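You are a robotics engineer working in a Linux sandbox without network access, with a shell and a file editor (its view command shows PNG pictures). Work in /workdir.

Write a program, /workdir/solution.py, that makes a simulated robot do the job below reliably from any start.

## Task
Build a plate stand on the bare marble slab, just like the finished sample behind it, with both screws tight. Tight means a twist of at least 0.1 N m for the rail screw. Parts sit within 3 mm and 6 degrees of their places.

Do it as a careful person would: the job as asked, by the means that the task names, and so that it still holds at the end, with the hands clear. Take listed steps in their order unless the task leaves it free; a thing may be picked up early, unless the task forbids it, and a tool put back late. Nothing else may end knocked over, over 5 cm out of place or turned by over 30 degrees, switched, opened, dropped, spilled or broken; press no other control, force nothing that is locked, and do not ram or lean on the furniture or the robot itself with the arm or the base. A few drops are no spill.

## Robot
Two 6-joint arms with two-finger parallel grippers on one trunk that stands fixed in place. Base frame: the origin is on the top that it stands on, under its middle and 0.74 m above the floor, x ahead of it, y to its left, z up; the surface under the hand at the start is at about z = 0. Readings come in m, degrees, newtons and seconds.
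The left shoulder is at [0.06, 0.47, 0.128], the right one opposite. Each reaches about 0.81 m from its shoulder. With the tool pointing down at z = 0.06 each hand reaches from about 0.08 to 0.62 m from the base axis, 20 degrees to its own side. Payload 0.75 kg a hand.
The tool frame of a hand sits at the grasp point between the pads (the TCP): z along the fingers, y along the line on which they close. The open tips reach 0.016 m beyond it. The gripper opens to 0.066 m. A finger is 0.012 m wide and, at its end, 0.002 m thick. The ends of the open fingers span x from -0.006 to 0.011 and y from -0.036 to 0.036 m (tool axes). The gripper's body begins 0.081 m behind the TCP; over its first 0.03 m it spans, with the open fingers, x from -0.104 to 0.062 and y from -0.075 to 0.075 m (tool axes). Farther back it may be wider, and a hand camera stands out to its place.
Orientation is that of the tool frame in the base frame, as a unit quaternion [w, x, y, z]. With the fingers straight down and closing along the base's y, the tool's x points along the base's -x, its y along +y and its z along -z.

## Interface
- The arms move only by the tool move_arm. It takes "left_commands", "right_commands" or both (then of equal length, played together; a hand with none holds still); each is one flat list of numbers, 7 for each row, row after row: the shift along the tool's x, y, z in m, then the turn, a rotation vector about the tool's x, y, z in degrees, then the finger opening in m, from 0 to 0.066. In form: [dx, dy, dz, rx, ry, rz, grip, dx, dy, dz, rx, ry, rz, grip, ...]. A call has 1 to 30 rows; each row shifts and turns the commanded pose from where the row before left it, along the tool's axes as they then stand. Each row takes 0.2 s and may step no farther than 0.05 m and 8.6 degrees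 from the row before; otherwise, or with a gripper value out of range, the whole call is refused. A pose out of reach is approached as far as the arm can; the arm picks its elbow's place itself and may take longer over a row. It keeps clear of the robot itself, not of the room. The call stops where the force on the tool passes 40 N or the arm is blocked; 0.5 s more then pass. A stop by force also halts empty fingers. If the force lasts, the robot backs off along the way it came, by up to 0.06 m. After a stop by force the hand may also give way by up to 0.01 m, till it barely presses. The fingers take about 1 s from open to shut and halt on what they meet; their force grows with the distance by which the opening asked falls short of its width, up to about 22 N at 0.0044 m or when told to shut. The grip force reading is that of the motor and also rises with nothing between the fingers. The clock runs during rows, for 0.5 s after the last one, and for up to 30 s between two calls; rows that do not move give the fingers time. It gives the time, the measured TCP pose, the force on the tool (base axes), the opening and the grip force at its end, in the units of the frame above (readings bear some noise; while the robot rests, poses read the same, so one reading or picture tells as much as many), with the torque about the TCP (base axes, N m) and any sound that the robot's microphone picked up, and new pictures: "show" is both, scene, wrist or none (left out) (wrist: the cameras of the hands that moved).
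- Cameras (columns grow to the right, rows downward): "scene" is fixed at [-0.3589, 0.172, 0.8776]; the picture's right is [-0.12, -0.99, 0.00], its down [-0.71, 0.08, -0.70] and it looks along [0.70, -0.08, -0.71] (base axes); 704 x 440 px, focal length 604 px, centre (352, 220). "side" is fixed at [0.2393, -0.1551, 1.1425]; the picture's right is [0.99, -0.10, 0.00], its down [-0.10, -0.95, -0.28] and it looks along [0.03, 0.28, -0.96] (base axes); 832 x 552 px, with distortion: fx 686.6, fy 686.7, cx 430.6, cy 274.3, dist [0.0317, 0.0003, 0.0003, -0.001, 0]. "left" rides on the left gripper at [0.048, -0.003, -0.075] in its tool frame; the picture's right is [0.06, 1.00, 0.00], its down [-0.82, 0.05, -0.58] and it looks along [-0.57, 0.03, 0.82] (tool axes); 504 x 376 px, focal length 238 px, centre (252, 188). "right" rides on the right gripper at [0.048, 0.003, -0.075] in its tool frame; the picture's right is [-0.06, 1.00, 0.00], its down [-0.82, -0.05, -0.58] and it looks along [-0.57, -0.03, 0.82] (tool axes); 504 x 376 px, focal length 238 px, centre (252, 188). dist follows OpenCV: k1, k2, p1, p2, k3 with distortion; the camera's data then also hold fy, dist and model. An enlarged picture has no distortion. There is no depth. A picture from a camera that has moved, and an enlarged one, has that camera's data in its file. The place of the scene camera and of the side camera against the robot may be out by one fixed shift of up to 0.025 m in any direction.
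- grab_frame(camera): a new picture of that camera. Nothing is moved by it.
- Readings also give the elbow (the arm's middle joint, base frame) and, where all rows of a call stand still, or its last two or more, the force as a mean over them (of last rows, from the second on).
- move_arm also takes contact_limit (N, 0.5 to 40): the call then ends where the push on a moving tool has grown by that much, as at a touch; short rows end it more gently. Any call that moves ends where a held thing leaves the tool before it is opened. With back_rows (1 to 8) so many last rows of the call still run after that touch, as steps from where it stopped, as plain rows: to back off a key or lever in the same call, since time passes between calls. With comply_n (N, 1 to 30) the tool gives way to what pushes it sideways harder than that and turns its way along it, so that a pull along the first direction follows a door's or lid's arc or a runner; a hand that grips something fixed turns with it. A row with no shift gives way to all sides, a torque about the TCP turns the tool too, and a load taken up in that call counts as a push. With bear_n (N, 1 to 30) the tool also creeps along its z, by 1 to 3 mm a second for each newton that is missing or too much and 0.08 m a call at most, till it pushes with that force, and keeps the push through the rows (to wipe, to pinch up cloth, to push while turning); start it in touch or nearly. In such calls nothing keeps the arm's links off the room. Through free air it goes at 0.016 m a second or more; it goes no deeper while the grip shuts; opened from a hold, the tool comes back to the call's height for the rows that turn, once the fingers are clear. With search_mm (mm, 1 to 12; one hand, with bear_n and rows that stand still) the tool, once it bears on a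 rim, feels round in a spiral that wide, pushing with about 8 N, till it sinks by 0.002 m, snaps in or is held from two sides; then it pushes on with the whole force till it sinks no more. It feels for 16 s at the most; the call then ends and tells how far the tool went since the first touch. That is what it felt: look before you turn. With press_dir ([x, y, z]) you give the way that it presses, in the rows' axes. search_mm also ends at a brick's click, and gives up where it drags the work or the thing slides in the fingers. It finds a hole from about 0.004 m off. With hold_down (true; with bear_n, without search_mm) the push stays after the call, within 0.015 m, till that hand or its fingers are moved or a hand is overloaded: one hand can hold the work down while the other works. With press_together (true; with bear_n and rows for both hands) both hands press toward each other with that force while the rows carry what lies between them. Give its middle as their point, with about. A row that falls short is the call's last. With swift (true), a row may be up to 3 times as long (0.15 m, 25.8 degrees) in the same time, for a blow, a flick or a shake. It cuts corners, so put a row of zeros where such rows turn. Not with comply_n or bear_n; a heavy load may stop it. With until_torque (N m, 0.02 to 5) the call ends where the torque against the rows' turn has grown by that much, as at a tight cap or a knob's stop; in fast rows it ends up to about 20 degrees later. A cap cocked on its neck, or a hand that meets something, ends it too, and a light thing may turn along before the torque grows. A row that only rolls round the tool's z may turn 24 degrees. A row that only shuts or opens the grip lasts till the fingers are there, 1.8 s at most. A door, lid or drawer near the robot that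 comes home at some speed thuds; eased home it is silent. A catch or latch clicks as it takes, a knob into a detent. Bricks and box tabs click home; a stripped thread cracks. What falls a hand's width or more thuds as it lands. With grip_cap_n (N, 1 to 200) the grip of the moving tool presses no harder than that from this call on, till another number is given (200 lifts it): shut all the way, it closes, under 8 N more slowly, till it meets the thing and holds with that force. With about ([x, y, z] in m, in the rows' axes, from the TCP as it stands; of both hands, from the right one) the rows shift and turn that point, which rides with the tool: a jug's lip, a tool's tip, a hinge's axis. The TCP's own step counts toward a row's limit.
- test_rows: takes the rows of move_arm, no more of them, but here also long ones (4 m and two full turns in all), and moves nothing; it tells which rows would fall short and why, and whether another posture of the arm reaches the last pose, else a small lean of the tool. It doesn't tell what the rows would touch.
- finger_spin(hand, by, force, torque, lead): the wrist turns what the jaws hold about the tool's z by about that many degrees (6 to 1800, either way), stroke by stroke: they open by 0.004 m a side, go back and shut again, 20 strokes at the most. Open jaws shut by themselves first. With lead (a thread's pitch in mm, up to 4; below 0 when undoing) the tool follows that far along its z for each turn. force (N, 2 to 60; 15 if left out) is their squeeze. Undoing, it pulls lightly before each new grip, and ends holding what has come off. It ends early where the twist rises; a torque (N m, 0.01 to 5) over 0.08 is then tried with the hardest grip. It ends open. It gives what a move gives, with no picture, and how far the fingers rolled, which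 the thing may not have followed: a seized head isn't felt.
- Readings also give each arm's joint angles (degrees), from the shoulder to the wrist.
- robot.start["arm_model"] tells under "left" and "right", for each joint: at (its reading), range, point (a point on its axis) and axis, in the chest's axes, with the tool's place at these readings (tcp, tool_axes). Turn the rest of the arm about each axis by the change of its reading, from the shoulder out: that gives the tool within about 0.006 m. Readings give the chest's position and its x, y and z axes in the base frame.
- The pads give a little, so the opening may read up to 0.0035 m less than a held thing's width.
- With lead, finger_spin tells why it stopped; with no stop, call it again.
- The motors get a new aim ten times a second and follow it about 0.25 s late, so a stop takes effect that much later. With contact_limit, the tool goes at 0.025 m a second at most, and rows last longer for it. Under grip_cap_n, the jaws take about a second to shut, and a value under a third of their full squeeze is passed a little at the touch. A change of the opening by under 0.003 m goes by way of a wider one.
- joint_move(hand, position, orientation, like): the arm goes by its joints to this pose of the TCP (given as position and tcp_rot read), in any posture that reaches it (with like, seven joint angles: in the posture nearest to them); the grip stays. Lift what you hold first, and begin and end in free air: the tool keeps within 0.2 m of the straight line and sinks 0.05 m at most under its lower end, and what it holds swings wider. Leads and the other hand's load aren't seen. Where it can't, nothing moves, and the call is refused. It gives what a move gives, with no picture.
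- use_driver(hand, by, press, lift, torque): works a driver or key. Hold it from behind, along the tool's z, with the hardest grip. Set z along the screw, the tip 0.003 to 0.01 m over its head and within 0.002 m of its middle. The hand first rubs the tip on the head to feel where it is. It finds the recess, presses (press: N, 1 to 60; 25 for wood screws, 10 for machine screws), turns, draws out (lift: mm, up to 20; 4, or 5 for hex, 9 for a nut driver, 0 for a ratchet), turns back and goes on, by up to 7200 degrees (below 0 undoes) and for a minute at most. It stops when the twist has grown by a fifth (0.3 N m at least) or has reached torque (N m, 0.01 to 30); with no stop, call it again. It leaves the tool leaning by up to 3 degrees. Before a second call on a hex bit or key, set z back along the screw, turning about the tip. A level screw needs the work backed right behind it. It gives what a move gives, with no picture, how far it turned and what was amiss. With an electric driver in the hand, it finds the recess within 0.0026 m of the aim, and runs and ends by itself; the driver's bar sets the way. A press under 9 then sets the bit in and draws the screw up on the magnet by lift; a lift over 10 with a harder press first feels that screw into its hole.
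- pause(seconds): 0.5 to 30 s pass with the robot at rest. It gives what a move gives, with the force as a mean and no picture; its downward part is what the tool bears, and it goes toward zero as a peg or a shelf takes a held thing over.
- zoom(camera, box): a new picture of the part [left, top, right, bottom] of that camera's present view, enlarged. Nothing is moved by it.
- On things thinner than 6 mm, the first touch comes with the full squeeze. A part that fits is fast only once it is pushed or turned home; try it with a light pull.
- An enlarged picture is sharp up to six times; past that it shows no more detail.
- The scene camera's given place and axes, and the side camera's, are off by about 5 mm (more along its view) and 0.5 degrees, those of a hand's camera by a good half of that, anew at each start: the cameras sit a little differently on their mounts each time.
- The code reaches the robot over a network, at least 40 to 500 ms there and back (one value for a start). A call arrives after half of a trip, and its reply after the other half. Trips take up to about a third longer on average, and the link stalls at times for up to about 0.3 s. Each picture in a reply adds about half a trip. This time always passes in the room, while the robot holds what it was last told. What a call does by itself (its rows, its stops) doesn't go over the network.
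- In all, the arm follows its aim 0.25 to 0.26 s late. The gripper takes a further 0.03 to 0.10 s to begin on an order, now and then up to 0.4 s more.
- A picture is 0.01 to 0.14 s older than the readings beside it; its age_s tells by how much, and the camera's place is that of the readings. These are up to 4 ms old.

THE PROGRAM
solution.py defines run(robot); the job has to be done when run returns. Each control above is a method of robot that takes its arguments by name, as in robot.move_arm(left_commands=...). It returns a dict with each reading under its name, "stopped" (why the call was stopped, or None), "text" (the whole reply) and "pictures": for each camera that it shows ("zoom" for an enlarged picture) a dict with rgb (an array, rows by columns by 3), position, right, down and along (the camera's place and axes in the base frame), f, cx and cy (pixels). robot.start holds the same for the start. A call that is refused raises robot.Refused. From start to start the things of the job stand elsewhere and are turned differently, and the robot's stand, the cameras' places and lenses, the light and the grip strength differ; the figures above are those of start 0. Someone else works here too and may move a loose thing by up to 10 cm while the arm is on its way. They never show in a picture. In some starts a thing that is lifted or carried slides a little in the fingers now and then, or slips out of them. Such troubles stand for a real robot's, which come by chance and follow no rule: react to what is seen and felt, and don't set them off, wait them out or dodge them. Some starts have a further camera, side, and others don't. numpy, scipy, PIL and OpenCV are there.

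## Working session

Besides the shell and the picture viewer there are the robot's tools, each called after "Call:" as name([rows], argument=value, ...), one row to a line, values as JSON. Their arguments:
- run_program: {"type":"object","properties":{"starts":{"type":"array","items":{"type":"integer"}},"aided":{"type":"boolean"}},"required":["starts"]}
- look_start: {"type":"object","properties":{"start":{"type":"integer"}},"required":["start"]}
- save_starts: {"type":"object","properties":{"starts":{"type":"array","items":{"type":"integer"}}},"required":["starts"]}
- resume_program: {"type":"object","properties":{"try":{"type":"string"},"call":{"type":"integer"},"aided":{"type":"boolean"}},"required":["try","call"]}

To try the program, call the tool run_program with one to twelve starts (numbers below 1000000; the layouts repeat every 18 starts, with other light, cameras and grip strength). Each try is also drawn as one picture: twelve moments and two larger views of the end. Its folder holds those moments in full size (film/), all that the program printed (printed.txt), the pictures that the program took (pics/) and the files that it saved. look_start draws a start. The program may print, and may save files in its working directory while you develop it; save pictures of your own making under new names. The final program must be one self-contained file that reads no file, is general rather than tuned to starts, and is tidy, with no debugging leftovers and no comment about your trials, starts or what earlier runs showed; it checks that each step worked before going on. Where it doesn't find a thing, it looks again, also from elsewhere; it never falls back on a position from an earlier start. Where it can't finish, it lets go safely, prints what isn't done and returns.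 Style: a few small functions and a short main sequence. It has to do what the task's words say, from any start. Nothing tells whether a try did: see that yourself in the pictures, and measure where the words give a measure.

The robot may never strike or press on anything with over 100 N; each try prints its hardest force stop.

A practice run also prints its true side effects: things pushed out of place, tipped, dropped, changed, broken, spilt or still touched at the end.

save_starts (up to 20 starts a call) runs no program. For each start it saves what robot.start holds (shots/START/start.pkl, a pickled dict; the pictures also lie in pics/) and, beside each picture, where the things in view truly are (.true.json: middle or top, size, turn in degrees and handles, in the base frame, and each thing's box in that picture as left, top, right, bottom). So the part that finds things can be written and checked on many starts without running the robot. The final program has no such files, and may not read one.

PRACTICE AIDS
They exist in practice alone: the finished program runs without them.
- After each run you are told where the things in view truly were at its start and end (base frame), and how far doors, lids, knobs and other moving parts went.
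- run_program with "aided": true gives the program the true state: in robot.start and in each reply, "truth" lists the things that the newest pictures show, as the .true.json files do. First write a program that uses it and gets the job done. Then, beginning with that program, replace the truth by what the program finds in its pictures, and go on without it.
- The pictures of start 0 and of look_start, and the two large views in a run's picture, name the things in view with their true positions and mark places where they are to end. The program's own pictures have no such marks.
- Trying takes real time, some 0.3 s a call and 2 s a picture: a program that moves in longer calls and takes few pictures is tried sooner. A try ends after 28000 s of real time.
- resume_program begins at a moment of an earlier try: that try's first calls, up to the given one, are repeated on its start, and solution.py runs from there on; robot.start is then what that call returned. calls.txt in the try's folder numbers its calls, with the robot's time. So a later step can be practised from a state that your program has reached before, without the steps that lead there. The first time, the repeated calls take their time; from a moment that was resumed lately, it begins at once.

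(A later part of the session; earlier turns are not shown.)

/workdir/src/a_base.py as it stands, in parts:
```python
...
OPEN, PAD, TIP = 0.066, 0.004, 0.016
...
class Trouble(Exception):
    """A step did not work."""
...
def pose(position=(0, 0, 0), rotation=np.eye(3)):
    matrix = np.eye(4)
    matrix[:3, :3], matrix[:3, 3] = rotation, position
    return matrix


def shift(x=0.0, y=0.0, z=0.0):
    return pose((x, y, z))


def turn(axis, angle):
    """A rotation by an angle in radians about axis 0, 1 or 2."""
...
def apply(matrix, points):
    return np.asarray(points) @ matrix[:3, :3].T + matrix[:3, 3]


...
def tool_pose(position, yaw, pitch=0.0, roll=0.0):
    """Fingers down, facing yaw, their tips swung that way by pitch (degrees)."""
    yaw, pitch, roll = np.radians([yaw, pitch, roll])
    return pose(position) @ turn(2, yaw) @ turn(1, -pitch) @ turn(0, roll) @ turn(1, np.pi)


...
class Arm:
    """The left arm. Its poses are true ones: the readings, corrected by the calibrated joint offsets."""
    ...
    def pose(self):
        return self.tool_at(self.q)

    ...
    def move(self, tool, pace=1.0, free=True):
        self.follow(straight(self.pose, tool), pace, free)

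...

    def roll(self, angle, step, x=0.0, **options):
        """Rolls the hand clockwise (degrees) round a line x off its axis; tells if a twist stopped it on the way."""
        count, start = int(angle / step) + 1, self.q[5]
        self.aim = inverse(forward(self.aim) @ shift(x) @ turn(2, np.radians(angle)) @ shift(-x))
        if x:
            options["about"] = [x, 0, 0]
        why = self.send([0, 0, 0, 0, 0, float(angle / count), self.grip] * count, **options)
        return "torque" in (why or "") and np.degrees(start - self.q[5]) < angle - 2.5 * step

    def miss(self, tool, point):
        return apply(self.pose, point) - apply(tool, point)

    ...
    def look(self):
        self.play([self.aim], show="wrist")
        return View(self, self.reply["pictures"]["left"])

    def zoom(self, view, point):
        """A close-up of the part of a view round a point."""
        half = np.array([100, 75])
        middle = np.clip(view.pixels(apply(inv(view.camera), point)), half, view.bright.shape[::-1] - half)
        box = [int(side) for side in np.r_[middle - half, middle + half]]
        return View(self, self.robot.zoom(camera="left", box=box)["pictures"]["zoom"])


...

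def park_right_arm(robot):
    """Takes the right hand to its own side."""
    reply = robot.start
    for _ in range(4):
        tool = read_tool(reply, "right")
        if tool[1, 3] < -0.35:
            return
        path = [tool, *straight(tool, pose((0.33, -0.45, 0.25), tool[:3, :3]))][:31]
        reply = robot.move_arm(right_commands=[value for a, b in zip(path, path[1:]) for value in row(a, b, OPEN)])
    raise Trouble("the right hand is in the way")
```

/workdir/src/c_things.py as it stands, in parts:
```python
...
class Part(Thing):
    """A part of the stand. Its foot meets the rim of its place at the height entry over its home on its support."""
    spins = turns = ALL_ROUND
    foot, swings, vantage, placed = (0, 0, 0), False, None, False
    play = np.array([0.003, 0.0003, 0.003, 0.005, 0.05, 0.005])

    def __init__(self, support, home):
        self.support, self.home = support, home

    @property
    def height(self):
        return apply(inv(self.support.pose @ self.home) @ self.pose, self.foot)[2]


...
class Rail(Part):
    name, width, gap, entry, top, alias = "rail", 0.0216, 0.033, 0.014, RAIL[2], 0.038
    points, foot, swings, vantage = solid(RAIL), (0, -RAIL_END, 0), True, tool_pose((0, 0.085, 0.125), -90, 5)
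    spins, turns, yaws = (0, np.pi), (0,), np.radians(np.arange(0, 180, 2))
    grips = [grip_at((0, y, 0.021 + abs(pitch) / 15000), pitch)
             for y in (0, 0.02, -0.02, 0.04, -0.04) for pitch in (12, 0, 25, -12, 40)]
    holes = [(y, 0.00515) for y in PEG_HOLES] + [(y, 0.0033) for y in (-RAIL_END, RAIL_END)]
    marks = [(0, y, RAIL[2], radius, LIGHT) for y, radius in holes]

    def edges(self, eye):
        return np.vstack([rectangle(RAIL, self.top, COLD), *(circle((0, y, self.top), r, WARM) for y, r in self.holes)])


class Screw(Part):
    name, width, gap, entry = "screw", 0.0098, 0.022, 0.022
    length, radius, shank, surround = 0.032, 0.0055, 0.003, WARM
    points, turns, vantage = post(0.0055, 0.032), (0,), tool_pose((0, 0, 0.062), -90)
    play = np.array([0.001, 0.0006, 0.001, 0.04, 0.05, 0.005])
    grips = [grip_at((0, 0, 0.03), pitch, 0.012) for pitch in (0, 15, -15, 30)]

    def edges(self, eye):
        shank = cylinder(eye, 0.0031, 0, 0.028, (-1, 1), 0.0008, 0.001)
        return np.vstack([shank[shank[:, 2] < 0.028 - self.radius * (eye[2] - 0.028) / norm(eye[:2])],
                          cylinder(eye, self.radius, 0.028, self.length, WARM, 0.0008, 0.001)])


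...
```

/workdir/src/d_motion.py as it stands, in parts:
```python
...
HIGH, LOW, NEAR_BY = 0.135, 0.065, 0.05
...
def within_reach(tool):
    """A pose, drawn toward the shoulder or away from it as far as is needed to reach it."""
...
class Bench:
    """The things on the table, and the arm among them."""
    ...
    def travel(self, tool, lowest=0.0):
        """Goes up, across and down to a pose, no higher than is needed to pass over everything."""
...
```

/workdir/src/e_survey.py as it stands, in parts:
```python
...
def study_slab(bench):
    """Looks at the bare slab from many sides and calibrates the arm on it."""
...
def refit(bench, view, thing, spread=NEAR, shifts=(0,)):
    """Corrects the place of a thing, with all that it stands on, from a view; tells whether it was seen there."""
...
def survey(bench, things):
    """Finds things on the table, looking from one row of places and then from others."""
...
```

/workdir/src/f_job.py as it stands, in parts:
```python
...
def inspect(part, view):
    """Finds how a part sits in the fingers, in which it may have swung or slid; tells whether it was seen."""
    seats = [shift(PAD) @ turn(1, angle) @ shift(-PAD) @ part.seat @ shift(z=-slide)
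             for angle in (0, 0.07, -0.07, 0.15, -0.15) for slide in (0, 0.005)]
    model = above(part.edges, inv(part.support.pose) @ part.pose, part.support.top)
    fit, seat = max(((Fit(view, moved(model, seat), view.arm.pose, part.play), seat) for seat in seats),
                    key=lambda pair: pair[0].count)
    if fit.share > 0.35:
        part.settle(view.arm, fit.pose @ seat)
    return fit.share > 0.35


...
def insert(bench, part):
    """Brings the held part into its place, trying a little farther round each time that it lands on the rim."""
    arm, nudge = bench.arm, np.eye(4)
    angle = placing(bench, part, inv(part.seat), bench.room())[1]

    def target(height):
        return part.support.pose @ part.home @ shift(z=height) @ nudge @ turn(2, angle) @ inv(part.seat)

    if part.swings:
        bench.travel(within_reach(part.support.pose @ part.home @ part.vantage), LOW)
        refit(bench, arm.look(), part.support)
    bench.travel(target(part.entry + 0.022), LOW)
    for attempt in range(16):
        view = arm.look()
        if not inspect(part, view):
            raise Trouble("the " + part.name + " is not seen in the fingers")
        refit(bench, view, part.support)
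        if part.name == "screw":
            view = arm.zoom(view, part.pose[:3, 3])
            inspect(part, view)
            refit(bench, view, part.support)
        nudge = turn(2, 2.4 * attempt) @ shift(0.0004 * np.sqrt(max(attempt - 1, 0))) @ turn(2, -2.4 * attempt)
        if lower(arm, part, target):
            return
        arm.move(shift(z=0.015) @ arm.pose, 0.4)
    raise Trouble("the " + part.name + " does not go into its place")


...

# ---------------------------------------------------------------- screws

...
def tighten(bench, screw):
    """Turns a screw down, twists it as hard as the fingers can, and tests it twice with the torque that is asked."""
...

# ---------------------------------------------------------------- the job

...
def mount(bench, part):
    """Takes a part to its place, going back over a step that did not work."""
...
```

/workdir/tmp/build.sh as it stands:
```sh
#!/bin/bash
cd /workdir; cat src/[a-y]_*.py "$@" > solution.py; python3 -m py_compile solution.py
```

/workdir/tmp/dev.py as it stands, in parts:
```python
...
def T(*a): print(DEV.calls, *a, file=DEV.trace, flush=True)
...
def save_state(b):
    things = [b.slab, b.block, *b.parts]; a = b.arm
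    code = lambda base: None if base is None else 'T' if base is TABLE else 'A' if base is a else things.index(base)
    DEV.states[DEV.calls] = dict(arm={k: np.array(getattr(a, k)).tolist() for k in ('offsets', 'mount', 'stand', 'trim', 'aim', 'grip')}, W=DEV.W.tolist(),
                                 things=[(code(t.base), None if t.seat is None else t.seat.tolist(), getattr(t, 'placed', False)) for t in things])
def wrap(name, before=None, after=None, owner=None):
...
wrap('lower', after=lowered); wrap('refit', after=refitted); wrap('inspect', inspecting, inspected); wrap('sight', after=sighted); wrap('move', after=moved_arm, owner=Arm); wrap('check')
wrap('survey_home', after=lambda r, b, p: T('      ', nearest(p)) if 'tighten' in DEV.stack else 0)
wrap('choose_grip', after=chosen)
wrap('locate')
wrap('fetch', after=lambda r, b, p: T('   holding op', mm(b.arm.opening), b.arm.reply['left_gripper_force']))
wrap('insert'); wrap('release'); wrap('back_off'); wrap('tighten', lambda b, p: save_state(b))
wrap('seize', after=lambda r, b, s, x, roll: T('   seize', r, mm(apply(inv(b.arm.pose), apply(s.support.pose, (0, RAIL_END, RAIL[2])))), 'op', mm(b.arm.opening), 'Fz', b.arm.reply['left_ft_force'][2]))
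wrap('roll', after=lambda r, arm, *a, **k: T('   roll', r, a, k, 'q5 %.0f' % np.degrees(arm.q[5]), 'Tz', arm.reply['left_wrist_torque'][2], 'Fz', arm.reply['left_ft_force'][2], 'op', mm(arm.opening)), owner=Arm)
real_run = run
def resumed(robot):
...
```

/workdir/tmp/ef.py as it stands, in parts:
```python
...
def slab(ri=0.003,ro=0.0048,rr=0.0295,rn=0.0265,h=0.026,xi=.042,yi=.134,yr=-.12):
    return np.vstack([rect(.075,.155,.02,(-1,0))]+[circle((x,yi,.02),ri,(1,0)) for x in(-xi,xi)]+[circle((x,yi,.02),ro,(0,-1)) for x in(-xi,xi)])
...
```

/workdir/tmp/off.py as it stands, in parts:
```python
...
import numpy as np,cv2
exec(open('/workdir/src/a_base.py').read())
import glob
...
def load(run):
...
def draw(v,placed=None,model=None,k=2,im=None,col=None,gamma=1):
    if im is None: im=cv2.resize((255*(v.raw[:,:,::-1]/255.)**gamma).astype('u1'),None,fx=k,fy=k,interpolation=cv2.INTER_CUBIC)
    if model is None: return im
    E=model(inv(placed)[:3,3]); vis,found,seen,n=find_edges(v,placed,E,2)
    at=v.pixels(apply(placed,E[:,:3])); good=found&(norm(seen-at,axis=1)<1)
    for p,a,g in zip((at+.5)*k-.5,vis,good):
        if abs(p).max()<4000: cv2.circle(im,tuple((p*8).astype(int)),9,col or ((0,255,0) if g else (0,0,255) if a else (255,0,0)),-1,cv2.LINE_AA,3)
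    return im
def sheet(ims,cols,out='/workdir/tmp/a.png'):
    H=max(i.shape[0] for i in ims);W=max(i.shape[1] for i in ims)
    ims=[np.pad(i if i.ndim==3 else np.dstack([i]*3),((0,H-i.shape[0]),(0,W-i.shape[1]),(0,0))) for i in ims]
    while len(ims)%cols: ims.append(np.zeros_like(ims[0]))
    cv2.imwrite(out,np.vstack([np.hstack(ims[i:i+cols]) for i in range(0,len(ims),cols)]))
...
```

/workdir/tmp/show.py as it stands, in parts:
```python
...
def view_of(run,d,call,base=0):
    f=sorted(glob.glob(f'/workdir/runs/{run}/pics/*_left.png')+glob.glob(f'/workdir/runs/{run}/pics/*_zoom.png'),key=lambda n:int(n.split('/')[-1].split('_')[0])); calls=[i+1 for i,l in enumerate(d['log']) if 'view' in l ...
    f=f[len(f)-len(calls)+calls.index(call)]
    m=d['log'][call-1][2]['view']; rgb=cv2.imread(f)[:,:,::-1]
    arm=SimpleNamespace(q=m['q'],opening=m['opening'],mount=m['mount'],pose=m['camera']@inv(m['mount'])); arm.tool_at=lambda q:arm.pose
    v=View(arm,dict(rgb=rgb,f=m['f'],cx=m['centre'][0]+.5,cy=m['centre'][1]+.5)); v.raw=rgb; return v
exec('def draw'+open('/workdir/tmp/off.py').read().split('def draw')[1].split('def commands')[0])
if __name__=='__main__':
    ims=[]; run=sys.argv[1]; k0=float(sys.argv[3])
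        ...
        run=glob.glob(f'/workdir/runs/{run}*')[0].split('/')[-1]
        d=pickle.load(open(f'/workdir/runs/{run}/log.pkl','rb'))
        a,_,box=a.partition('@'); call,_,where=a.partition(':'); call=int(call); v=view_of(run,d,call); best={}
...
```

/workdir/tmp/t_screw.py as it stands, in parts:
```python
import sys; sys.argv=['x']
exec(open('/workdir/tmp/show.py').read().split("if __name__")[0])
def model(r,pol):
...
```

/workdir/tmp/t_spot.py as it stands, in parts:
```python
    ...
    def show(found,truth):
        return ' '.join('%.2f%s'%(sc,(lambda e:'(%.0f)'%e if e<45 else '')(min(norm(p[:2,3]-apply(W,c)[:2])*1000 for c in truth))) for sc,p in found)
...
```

View /workdir/tmp/a.png

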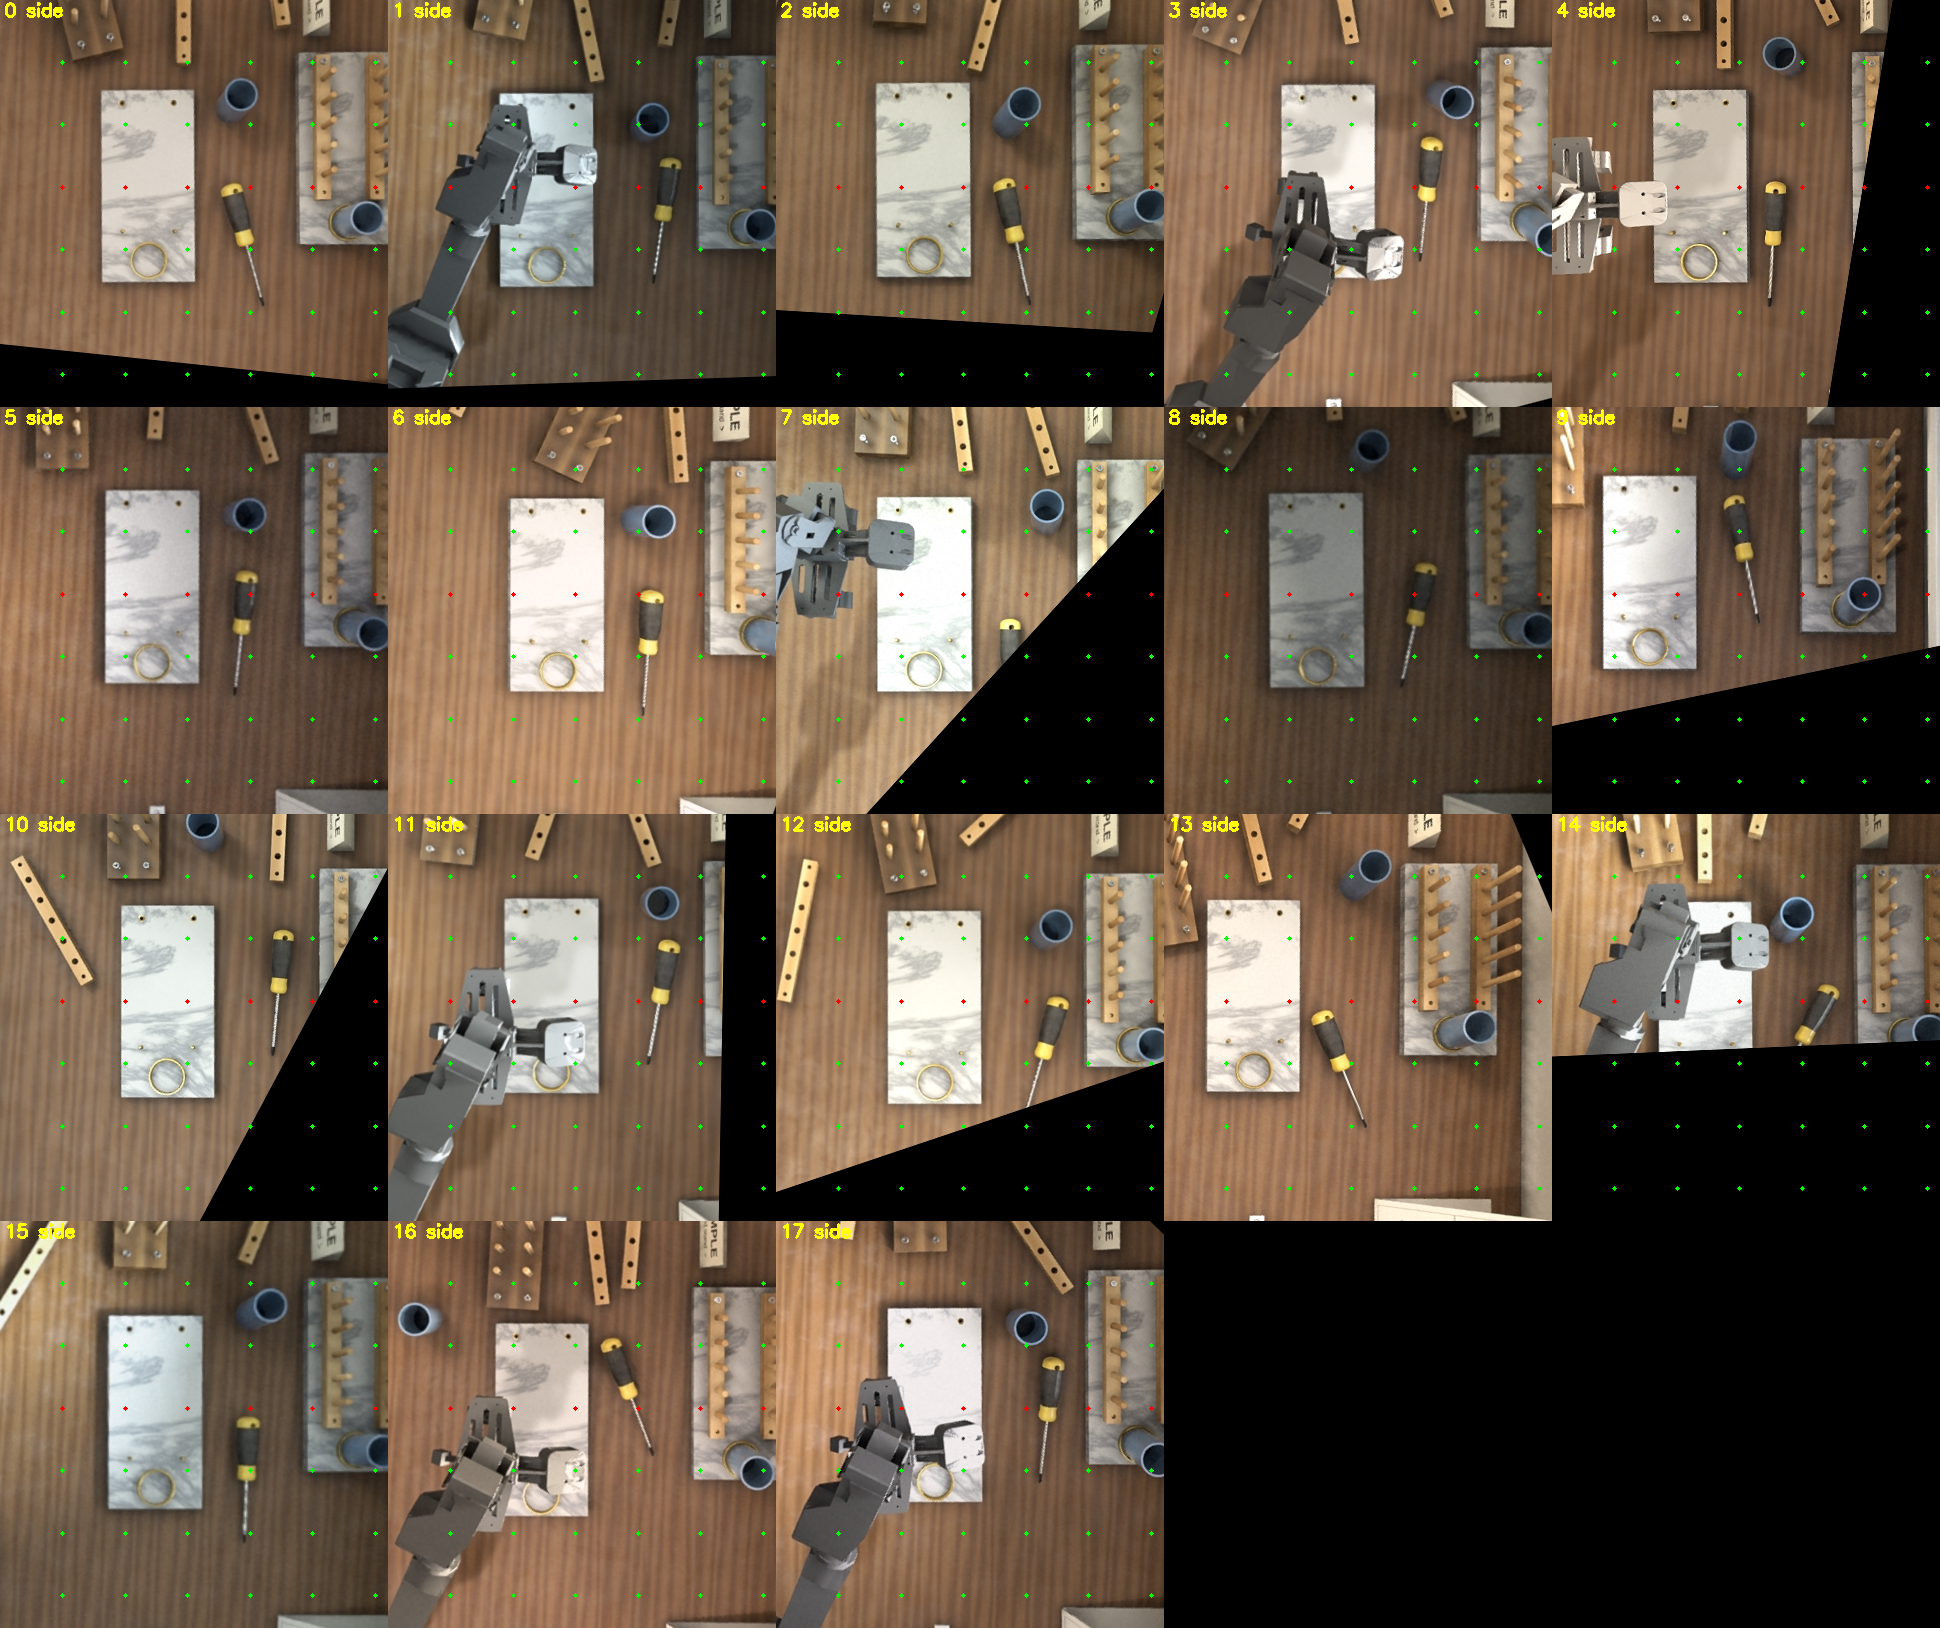

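```bash
cd /workdir; head -8 runs/023_start7/trace.txt | cut -c1-330; head -5 runs/023_start7/calls.txt | cut -c1-200; python3 - <<'E'
import pickle
d=pickle.load(open('runs/023_start7/log.pkl','rb'))
for n,k,r in d['log'][:5]: print(r['right_position'],r['right_joint angles'])
for s in (1,3,4,7,11,14,16,17):
    st=pickle.load(open(f'shots/{s}/start.pkl','rb')); print(s,st['right_position'],st['right_tcp_rot'],st['right_joint angles'],st['left_position'])
E
grep -n -A32 '=== mount screw 3' runs/023_start0/trace.txt | cut -c1-190
```

```text
1    ! move_arm right joints allow a turn about the tool's z of: [0.0, 0.0] / stops so far: 1 / stopped in row 24 (right hand): the arm was blocked; the commanded pose is now the measured one F [-1.2, -0.3, -1.3]
2    ! move_arm right hand out of reach, approached as far as the arm can: row 1 (row 1: joint 3, 5 at its end (1 is at the shoulder); short by 0.02 m and 0.0 degrees) / right joints allow a turn about the tool's z of: [0.0, 0.0] / stops so far: 1 F [-2.3, 0.0, -1.7]
3    ! move_arm right hand out of reach, approached as far as the arm can: row 1 (row 1: joint 3, 5 at its end (1 is at the shoulder); short by 0.019 m and 0.0 degrees) / right joints allow a turn about the tool's z of: [0.0, 0.0] / stops so far: 1 F [-1.0, 0.4, -0.4]
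4    ! move_arm right hand out of reach, approached as far as the arm can: row 1 (row 1: joint 3, 5 at its end (1 is at the shoulder); short by 0.02 m and 0.0 degrees) / right joints allow a turn about the tool's z of: [0.0, 0.0] / stops so far: 1 F [-1.1, -0.3, -1.5]
1 6.0 s move_arm
2 6.9 s move_arm
3 7.8 s move_arm
4 8.7 s move_arm
[0.4291, -0.1146, 0.2469] [44.0, 51.7, 0.0, 1.6, -0.2, 126.8, 43.9]
[0.4291, -0.1147, 0.2468] [44.0, 51.7, 0.0, 1.7, -0.2, 126.8, 43.9]
[0.4291, -0.1147, 0.2467] [44.0, 51.6, 0.0, 1.7, -0.2, 126.8, 43.9]
[0.429, -0.1147, 0.2467] [44.0, 51.6, 0.0, 1.7, -0.2, 126.8, 43.9]
1 [0.2887, 0.0099, 0.2114] [-0.004, -0.002, 1.0, -0.008] [64.5, 48.2, 0.0, 16.7, 0.1, 116.1, 64.2] [0.3234, 0.4783, 0.2346]
3 [0.2887, 0.0102, 0.2119] [-0.004, -0.002, 1.0, -0.007] [64.5, 49.1, 0.0, 14.7, 0.1, 117.1, 64.3] [0.2896, 0.4293, 0.3083]
4 [0.289, 0.0093, 0.2118] [-0.003, -0.002, 1.0, -0.008] [64.5, 47.9, 0.0, 17.1, 0.0, 115.9, 64.2] [0.3645, 0.443, 0.2961]
7 [0.2895, 0.0123, 0.1989] [-0.008, -0.001, 1.0, -0.017] [64.5, 53.7, 0.0, 8.3, 0.1, 120.2, 64.4] [0.2943, 0.43, 0.3322]
11 [0.2886, 0.0017, 0.2115] [-0.004, -0.003, 1.0, -0.008] [64.1, 41.8, 0.0, 28.8, 0.1, 110.3, 63.8] [0.3472, 0.4149, 0.308]
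14 [0.2891, 0.005, 0.2126] [-0.004, -0.001, 1.0, -0.006] [64.2, 43.8, 0.0, 25.0, 0.1, 112.1, 64.1] [0.3643, 0.412, 0.2379]
16 [0.2892, 0.0061, 0.2115] [-0.004, -0.002, 1.0, -0.007] [64.3, 44.5, 0.0, 23.8, 0.1, 112.6, 64.1] [0.3851, 0.4136, 0.2741]
17 [0.2888, 0.0056, 0.211] [-0.005, -0.002, 1.0, -0.008] [64.3, 44.4, 0.0, 24.0, 0.2, 112.7, 64.1] [0.3187, 0.4813, 0.2379]
48:107 === mount screw 3
49-108    grip [0] q [ 46.7   3.8 122.   -0.   54.2 150. ]
50-111    refit block True 404 0.66 [ 0.2 -0.8  1.   0.1 -0.1 -0.1]
51-116    holding op 9.9 21.8
52-120    in hand True 27 0.44 [-0.4  6.4 -4.3  8.5  0.3 -0. ] [10.6 -0.4 45.3] true [393. 133.] z[59. 92.] tilt 1 yaw -90.0
53-120    refit rail True 117 0.85 [ 0.2 -0.5  0.5 -0.   0.  -0. ]
54-121    ! zoom 2.51 times; it has an f, cx and cy of its own F None
55-121    in hand True 34 0.58 [  0.7  -8.3   0.9 -11.   -0.7  -0. ] [ 2.3  0.3 45.6] true [393. 134.] z[59. 91.] tilt 1 yaw -90.0
56-121    refit rail False 25 0.83 [ 0.1  0.2  0.5  0.1 -0.   0.1]
57-122      to [-0.  0. 27.] at [ 1.2  0.4 26.7] F [-6.3, 6.3, -1.3] op 9.9
58-123      to [-0.  0. 17.] at [-0.4 -0.9 16.3] F [0.7, -1.7, 2.5] op 9.9
59-124      to [-0.  0. 11.] at [-0.4 -0.6  9.7] F [-0.1, 0.2, 1.7] op 9.9
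60-125      to [-0.  0.  5.] at [ 0.3 -0.8  4.8] F [0.1, -2.2, 2.8] op 9.9
61-126      to [-0.  0. -1.] at [ 0.4 -0.9 -0.8] F [0.1, -0.4, 2.2] op 9.9
62-126    lower True -0.8
63-131    refit rail True 198 0.91 [ 0.  -0.1  0.5 -0.  -0.  -0. ]
64-131    sight True 24 0.65 [-0.5 -0.1 -0.6  0.2 -0.6 -0. ] true [392. 134.] z[16. 48.] tilt 0 yaw 8.0
65-135    seize True [-1.4 -0.5 16.1] op 9.9 Fz 3.0
66-136    ! move_arm stopped in row 3 (left hand): the torque grew by the amount asked; the commanded pose is now the measured one F [-0.3, 1.5, -2.0]
67-136    roll True (300, 24, 0) {'until_torque': 0.06} q5 132 Tz 0.04 Fz -2.0 op 9.9
68-142    refit rail True 192 0.88 [-0.6 -0.1  0.5 -0.  -0.   0.5]
69-142        true [392. 134.] z[16. 48.] tilt 0 yaw -4.0
70-146    seize True [ 4.4 -0.5 17.2] op 9.7 Fz 5.3
71-147    roll False (48, 4, 0.004) {'until_torque': 0.16} q5 -27 Tz 0.08 Fz 8.2 op 9.7
72-151    refit rail True 203 0.93 [-0.1 -0.   0.3 -0.  -0.  -0. ]
73-151        true [392. 134.] z[16. 48.] tilt 0 yaw -52.0
74-154    seize True [ 3.4 -0.7 17.8] op 9.9 Fz 4.4
75-155    roll False (48, 4, 0.004) {'until_torque': 0.16} q5 -27 Tz -0.02 Fz 6.0 op 9.9
76-159    refit rail True 198 0.91 [-0.1  0.2  0.2 -0.   0.  -0. ]
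77-159        true [392. 134.] z[16. 48.] tilt 0 yaw -98.0
78-162    seize True [ 3.3 -0.6 16.3] op 9.7 Fz 6.0
79-163    roll False (48, 4, 0.004) {'until_torque': 0.1} q5 -26 Tz 0.07 Fz 7.7 op 9.7
80-167    refit rail True 189 0.87 [ 0.  -0.4  0.4 -0.1 -0.  -0. ]
```

```bash
cd /workdir; cat > tmp/drv2.py <<'E'
import sys; sys.argv=['x']
exec(open('/workdir/tmp/show.py').read().split("if __name__")[0])
run='023_start0'; d=pickle.load(open(f'runs/{run}/log.pkl','rb'))
P=np.array([0.485,-0.04,0.016]); out=[]
for i,l in enumerate(d['log']):
    if 'view' in l[2]:
        m=l[2]['view']; p=apply(inv(m['camera']),P); uv=p[:2]/p[2]*m['f']+m['centre']
        if p[2]>0 and 40<uv[0]<460 and 40<uv[1]<330: out.append((round(norm(p),3),i+1,uv.astype(int).tolist()))
print(sorted(out)[:14])
ims=[]
for dist,c,uv in sorted(out)[:6]:
    v=view_of(run,d,c); im=draw(v,k=1.3,gamma=.85); cv2.putText(im,str(c),(4,16),0,.6,(0,255,255),2); ims.append(im)
sheet(ims,3)
E
python3 tmp/drv2.py
```

```text
[(np.float64(0.199), 72, [394, 233]), (np.float64(0.212), 69, [384, 204]), (np.float64(0.235), 857, [381, 59]), (np.float64(0.236), 882, [361, 110]), (np.float64(0.236), 894, [357, 109]), (np.float64(0.237), 886, [358, 111]), (np.float64(0.237), 890, [359, 110]), (np.float64(0.238), 898, [357, 110]), (np.float64(0.241), 878, [355, 111]), (np.float64(0.252), 865, [367, 83]), (np.float64(0.257), 917, [331, 147]), (np.float64(0.265), 905, [343, 105]), (np.float64(0.269), 35, [143, 159]), (np.float64(0.271), 532, [348, 295])]
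```

View /workdir/tmp/a.png

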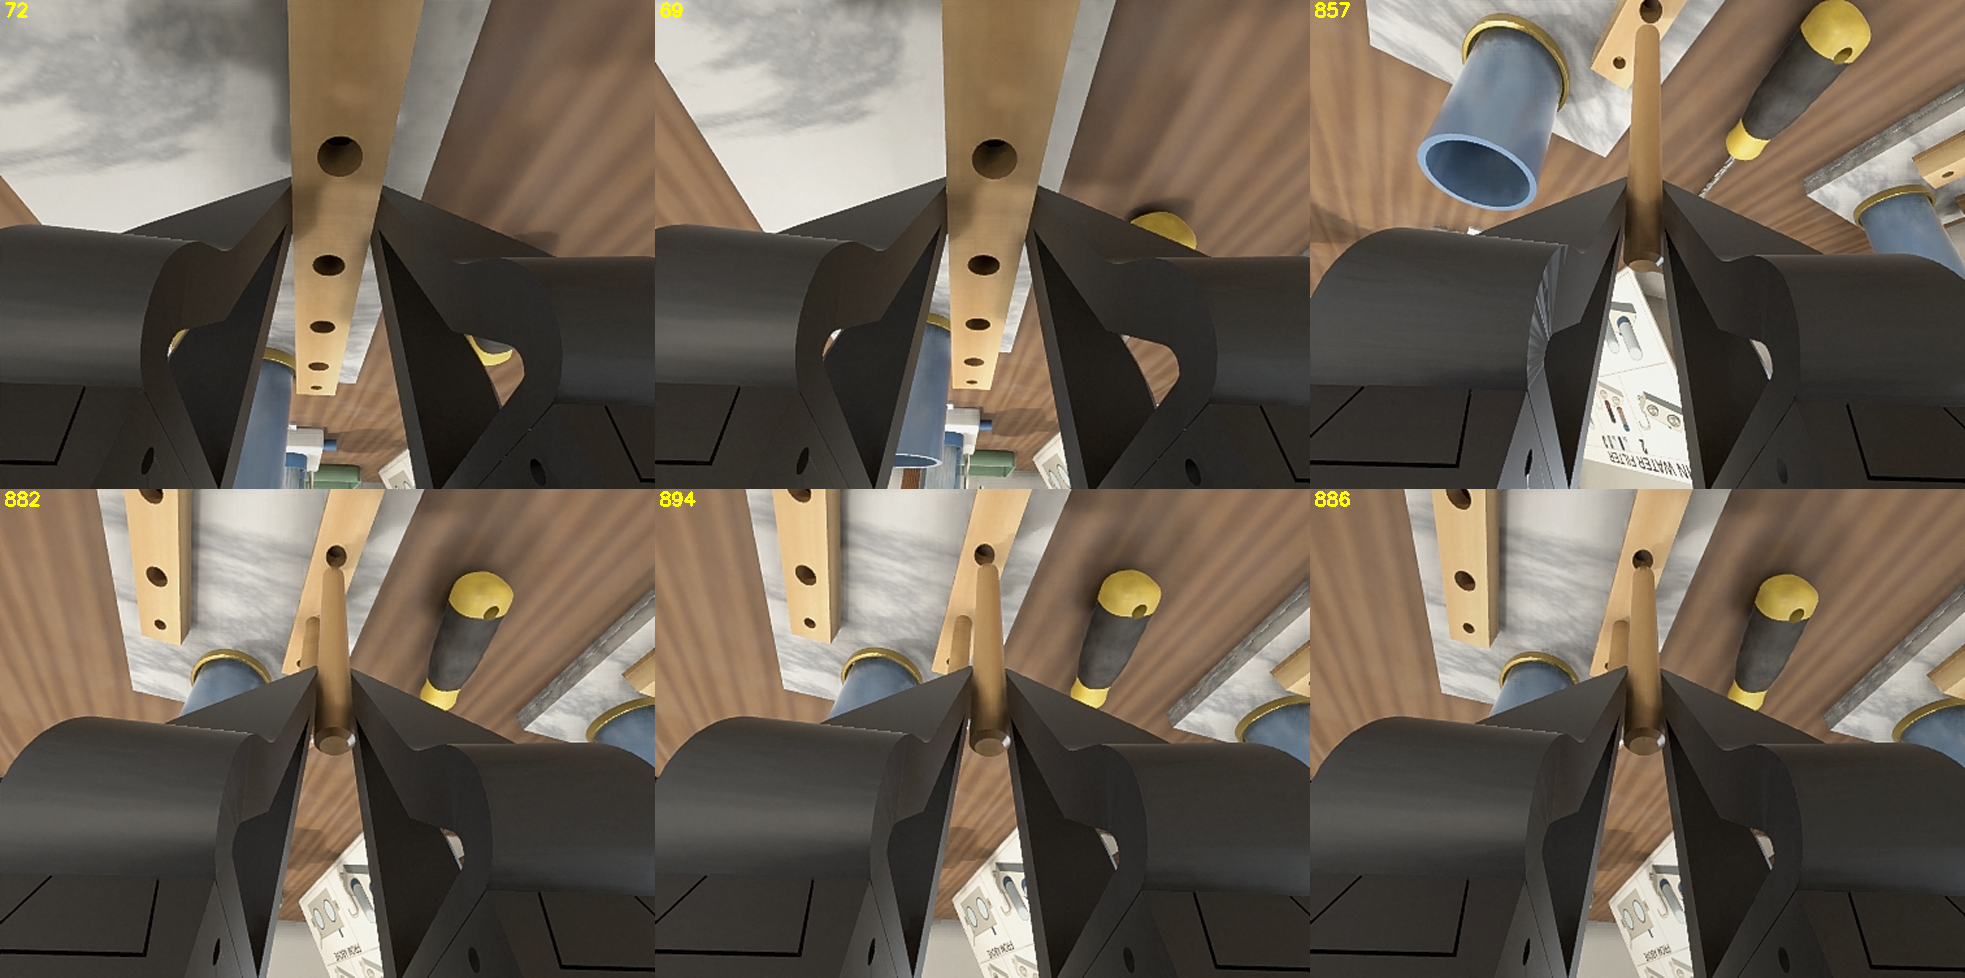

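```bash
cd /workdir; cp -r src old/src_023; cp tmp/dev.py old/dev_023.py; python3 - <<'E'
import re
def sub(f,a,b):
    s=open(f).read(); assert a in s,(f,a); open(f,'w').write(s.replace(a,b,1))
def cut(f,a,b,new=''):
    s=open(f).read(); i=s.index(a); j=s.index(b,i) if b else len(s); open(f,'w').write(s[:i]+new+s[j:])
cut('src/a_base.py','def park_right_arm',None,'''def park_right_arm(robot):
    """Takes the right hand to its own side, if it is not there."""
    if robot.start["right_position"][1] > -0.35:
        reply = robot.joint_move(hand="right", position=[0.33, -0.45, 0.26], orientation=[0, 0, 1, 0],
                                 like=[0, 0, 0, 90, 0, 90, 0])
        if reply["right_position"][1] > -0.35:
            raise Trouble("the right hand is in the way")


''')
cut('src/a_base.py','    def roll(self','    def miss(')
sub('src/c_things.py','play = np.array([0.003, 0.0003, 0.003, 0.005, 0.05, 0.005])','play = np.array([0.0007, 0.0003, 0.0007, 0.005, 0.05, 0.005])')
sub('src/c_things.py','''    spins, turns, yaws = (0, np.pi), (0,), np.radians(np.arange(0, 180, 2))
''','''    spins, turns, yaws = (0, np.pi), (0,), np.radians(np.arange(0, 180, 2))
    play = np.array([0.003, 0.0003, 0.003, 0.005, 0.05, 0.005])
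''')
sub('src/c_things.py','play = np.array([0.001, 0.0006, 0.001, 0.04, 0.05, 0.005])','play = np.array([0.0007, 0.0004, 0.0007, 0.03, 0.05, 0.005])')
f='src/f_job.py'
sub(f,'''    """Finds how a part sits in the fingers, in which it may have swung or slid; tells whether it was seen."""
    seats = [shift(PAD) @ turn(1, angle) @ shift(-PAD) @ part.seat @ shift(z=-slide)
             for angle in (0, 0.07, -0.07, 0.15, -0.15) for slide in (0, 0.005)]''','''    """Finds how a part sits in the fingers, in which it may have swung; tells whether it was seen."""
    seats = [shift(PAD) @ turn(1, angle) @ shift(-PAD) @ part.seat for angle in (0, 0.07, -0.07, 0.15, -0.15)]''')
sub(f,'''        if not inspect(part, view):
            raise Trouble("the " + part.name + " is not seen in the fingers")
        refit(bench, view, part.support)
        if part.name == "screw":
            view = arm.zoom(view, part.pose[:3, 3])
            inspect(part, view)
            refit(bench, view, part.support)
''','''        refit(bench, view, part.support)
        if not inspect(part, arm.zoom(view, part.pose[:3, 3]) if part.name == "screw" else view):
            raise Trouble("the " + part.name + " is not seen in the fingers")
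''')
sub(f,'''            return
        arm.move(shift(z=0.015) @ arm.pose, 0.4)''','''            return
        if not part.swings and abs(part.height - part.entry) > 0.002:
            part.seat = part.seat @ shift(z=part.entry - part.height)
        arm.move(shift(z=0.015) @ arm.pose, 0.4)''')
cut(f,'# ---------------------------------------------------------------- screws','# ---------------------------------------------------------------- the job')
sub(f,'''            if part.name == "screw":
                tighten(bench, part)
''','')
f='tmp/dev.py'
cut(f,"wrap('survey_home'","wrap('choose_grip'")
sub(f,"; wrap('tighten', lambda b, p: save_state(b))","")
cut(f,"wrap('seize'","real_run")
E
cat > tmp/e7.py <<'E'
def experiment(robot):
    park_right_arm(robot); bench = Bench(Arm(robot)); arm = bench.arm
    study_slab(bench); survey(bench, [bench.beaker, *bench.rails, bench.block])
    for part in bench.parts[:5]: mount(bench, part)
    arm.grip = OPEN; S = bench.slab.pose
    for p, yaw, pitch in (((0.15, 0.0, 0.15), -90, 0), ((0.15, -0.08, 0.14), -90, -10), ((0.15, 0.08, 0.14), -90, 0), ((0.13, -0.03, 0.14), -40, 0), ((0.12, -0.03, 0.14), -10, 10), ((0.15, -0.06, 0.15), -130, 0)):
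        try: bench.travel(within_reach(S @ tool_pose(p, yaw, pitch)), HIGH - 0.02)
        except Trouble as e: print(e); continue
        v = arm.look()
        for y in (0.03, -0.05, -0.13): arm.zoom(v, apply(S, (0.15, y, 0.016)))
    bench.travel(S @ tool_pose((0.1, 0.1, 0.17), -90), HIGH); save_state(bench); T('END')
E
tmp/build.sh tmp/dev.py tmp/e7.py
```

```text
(no output)
```

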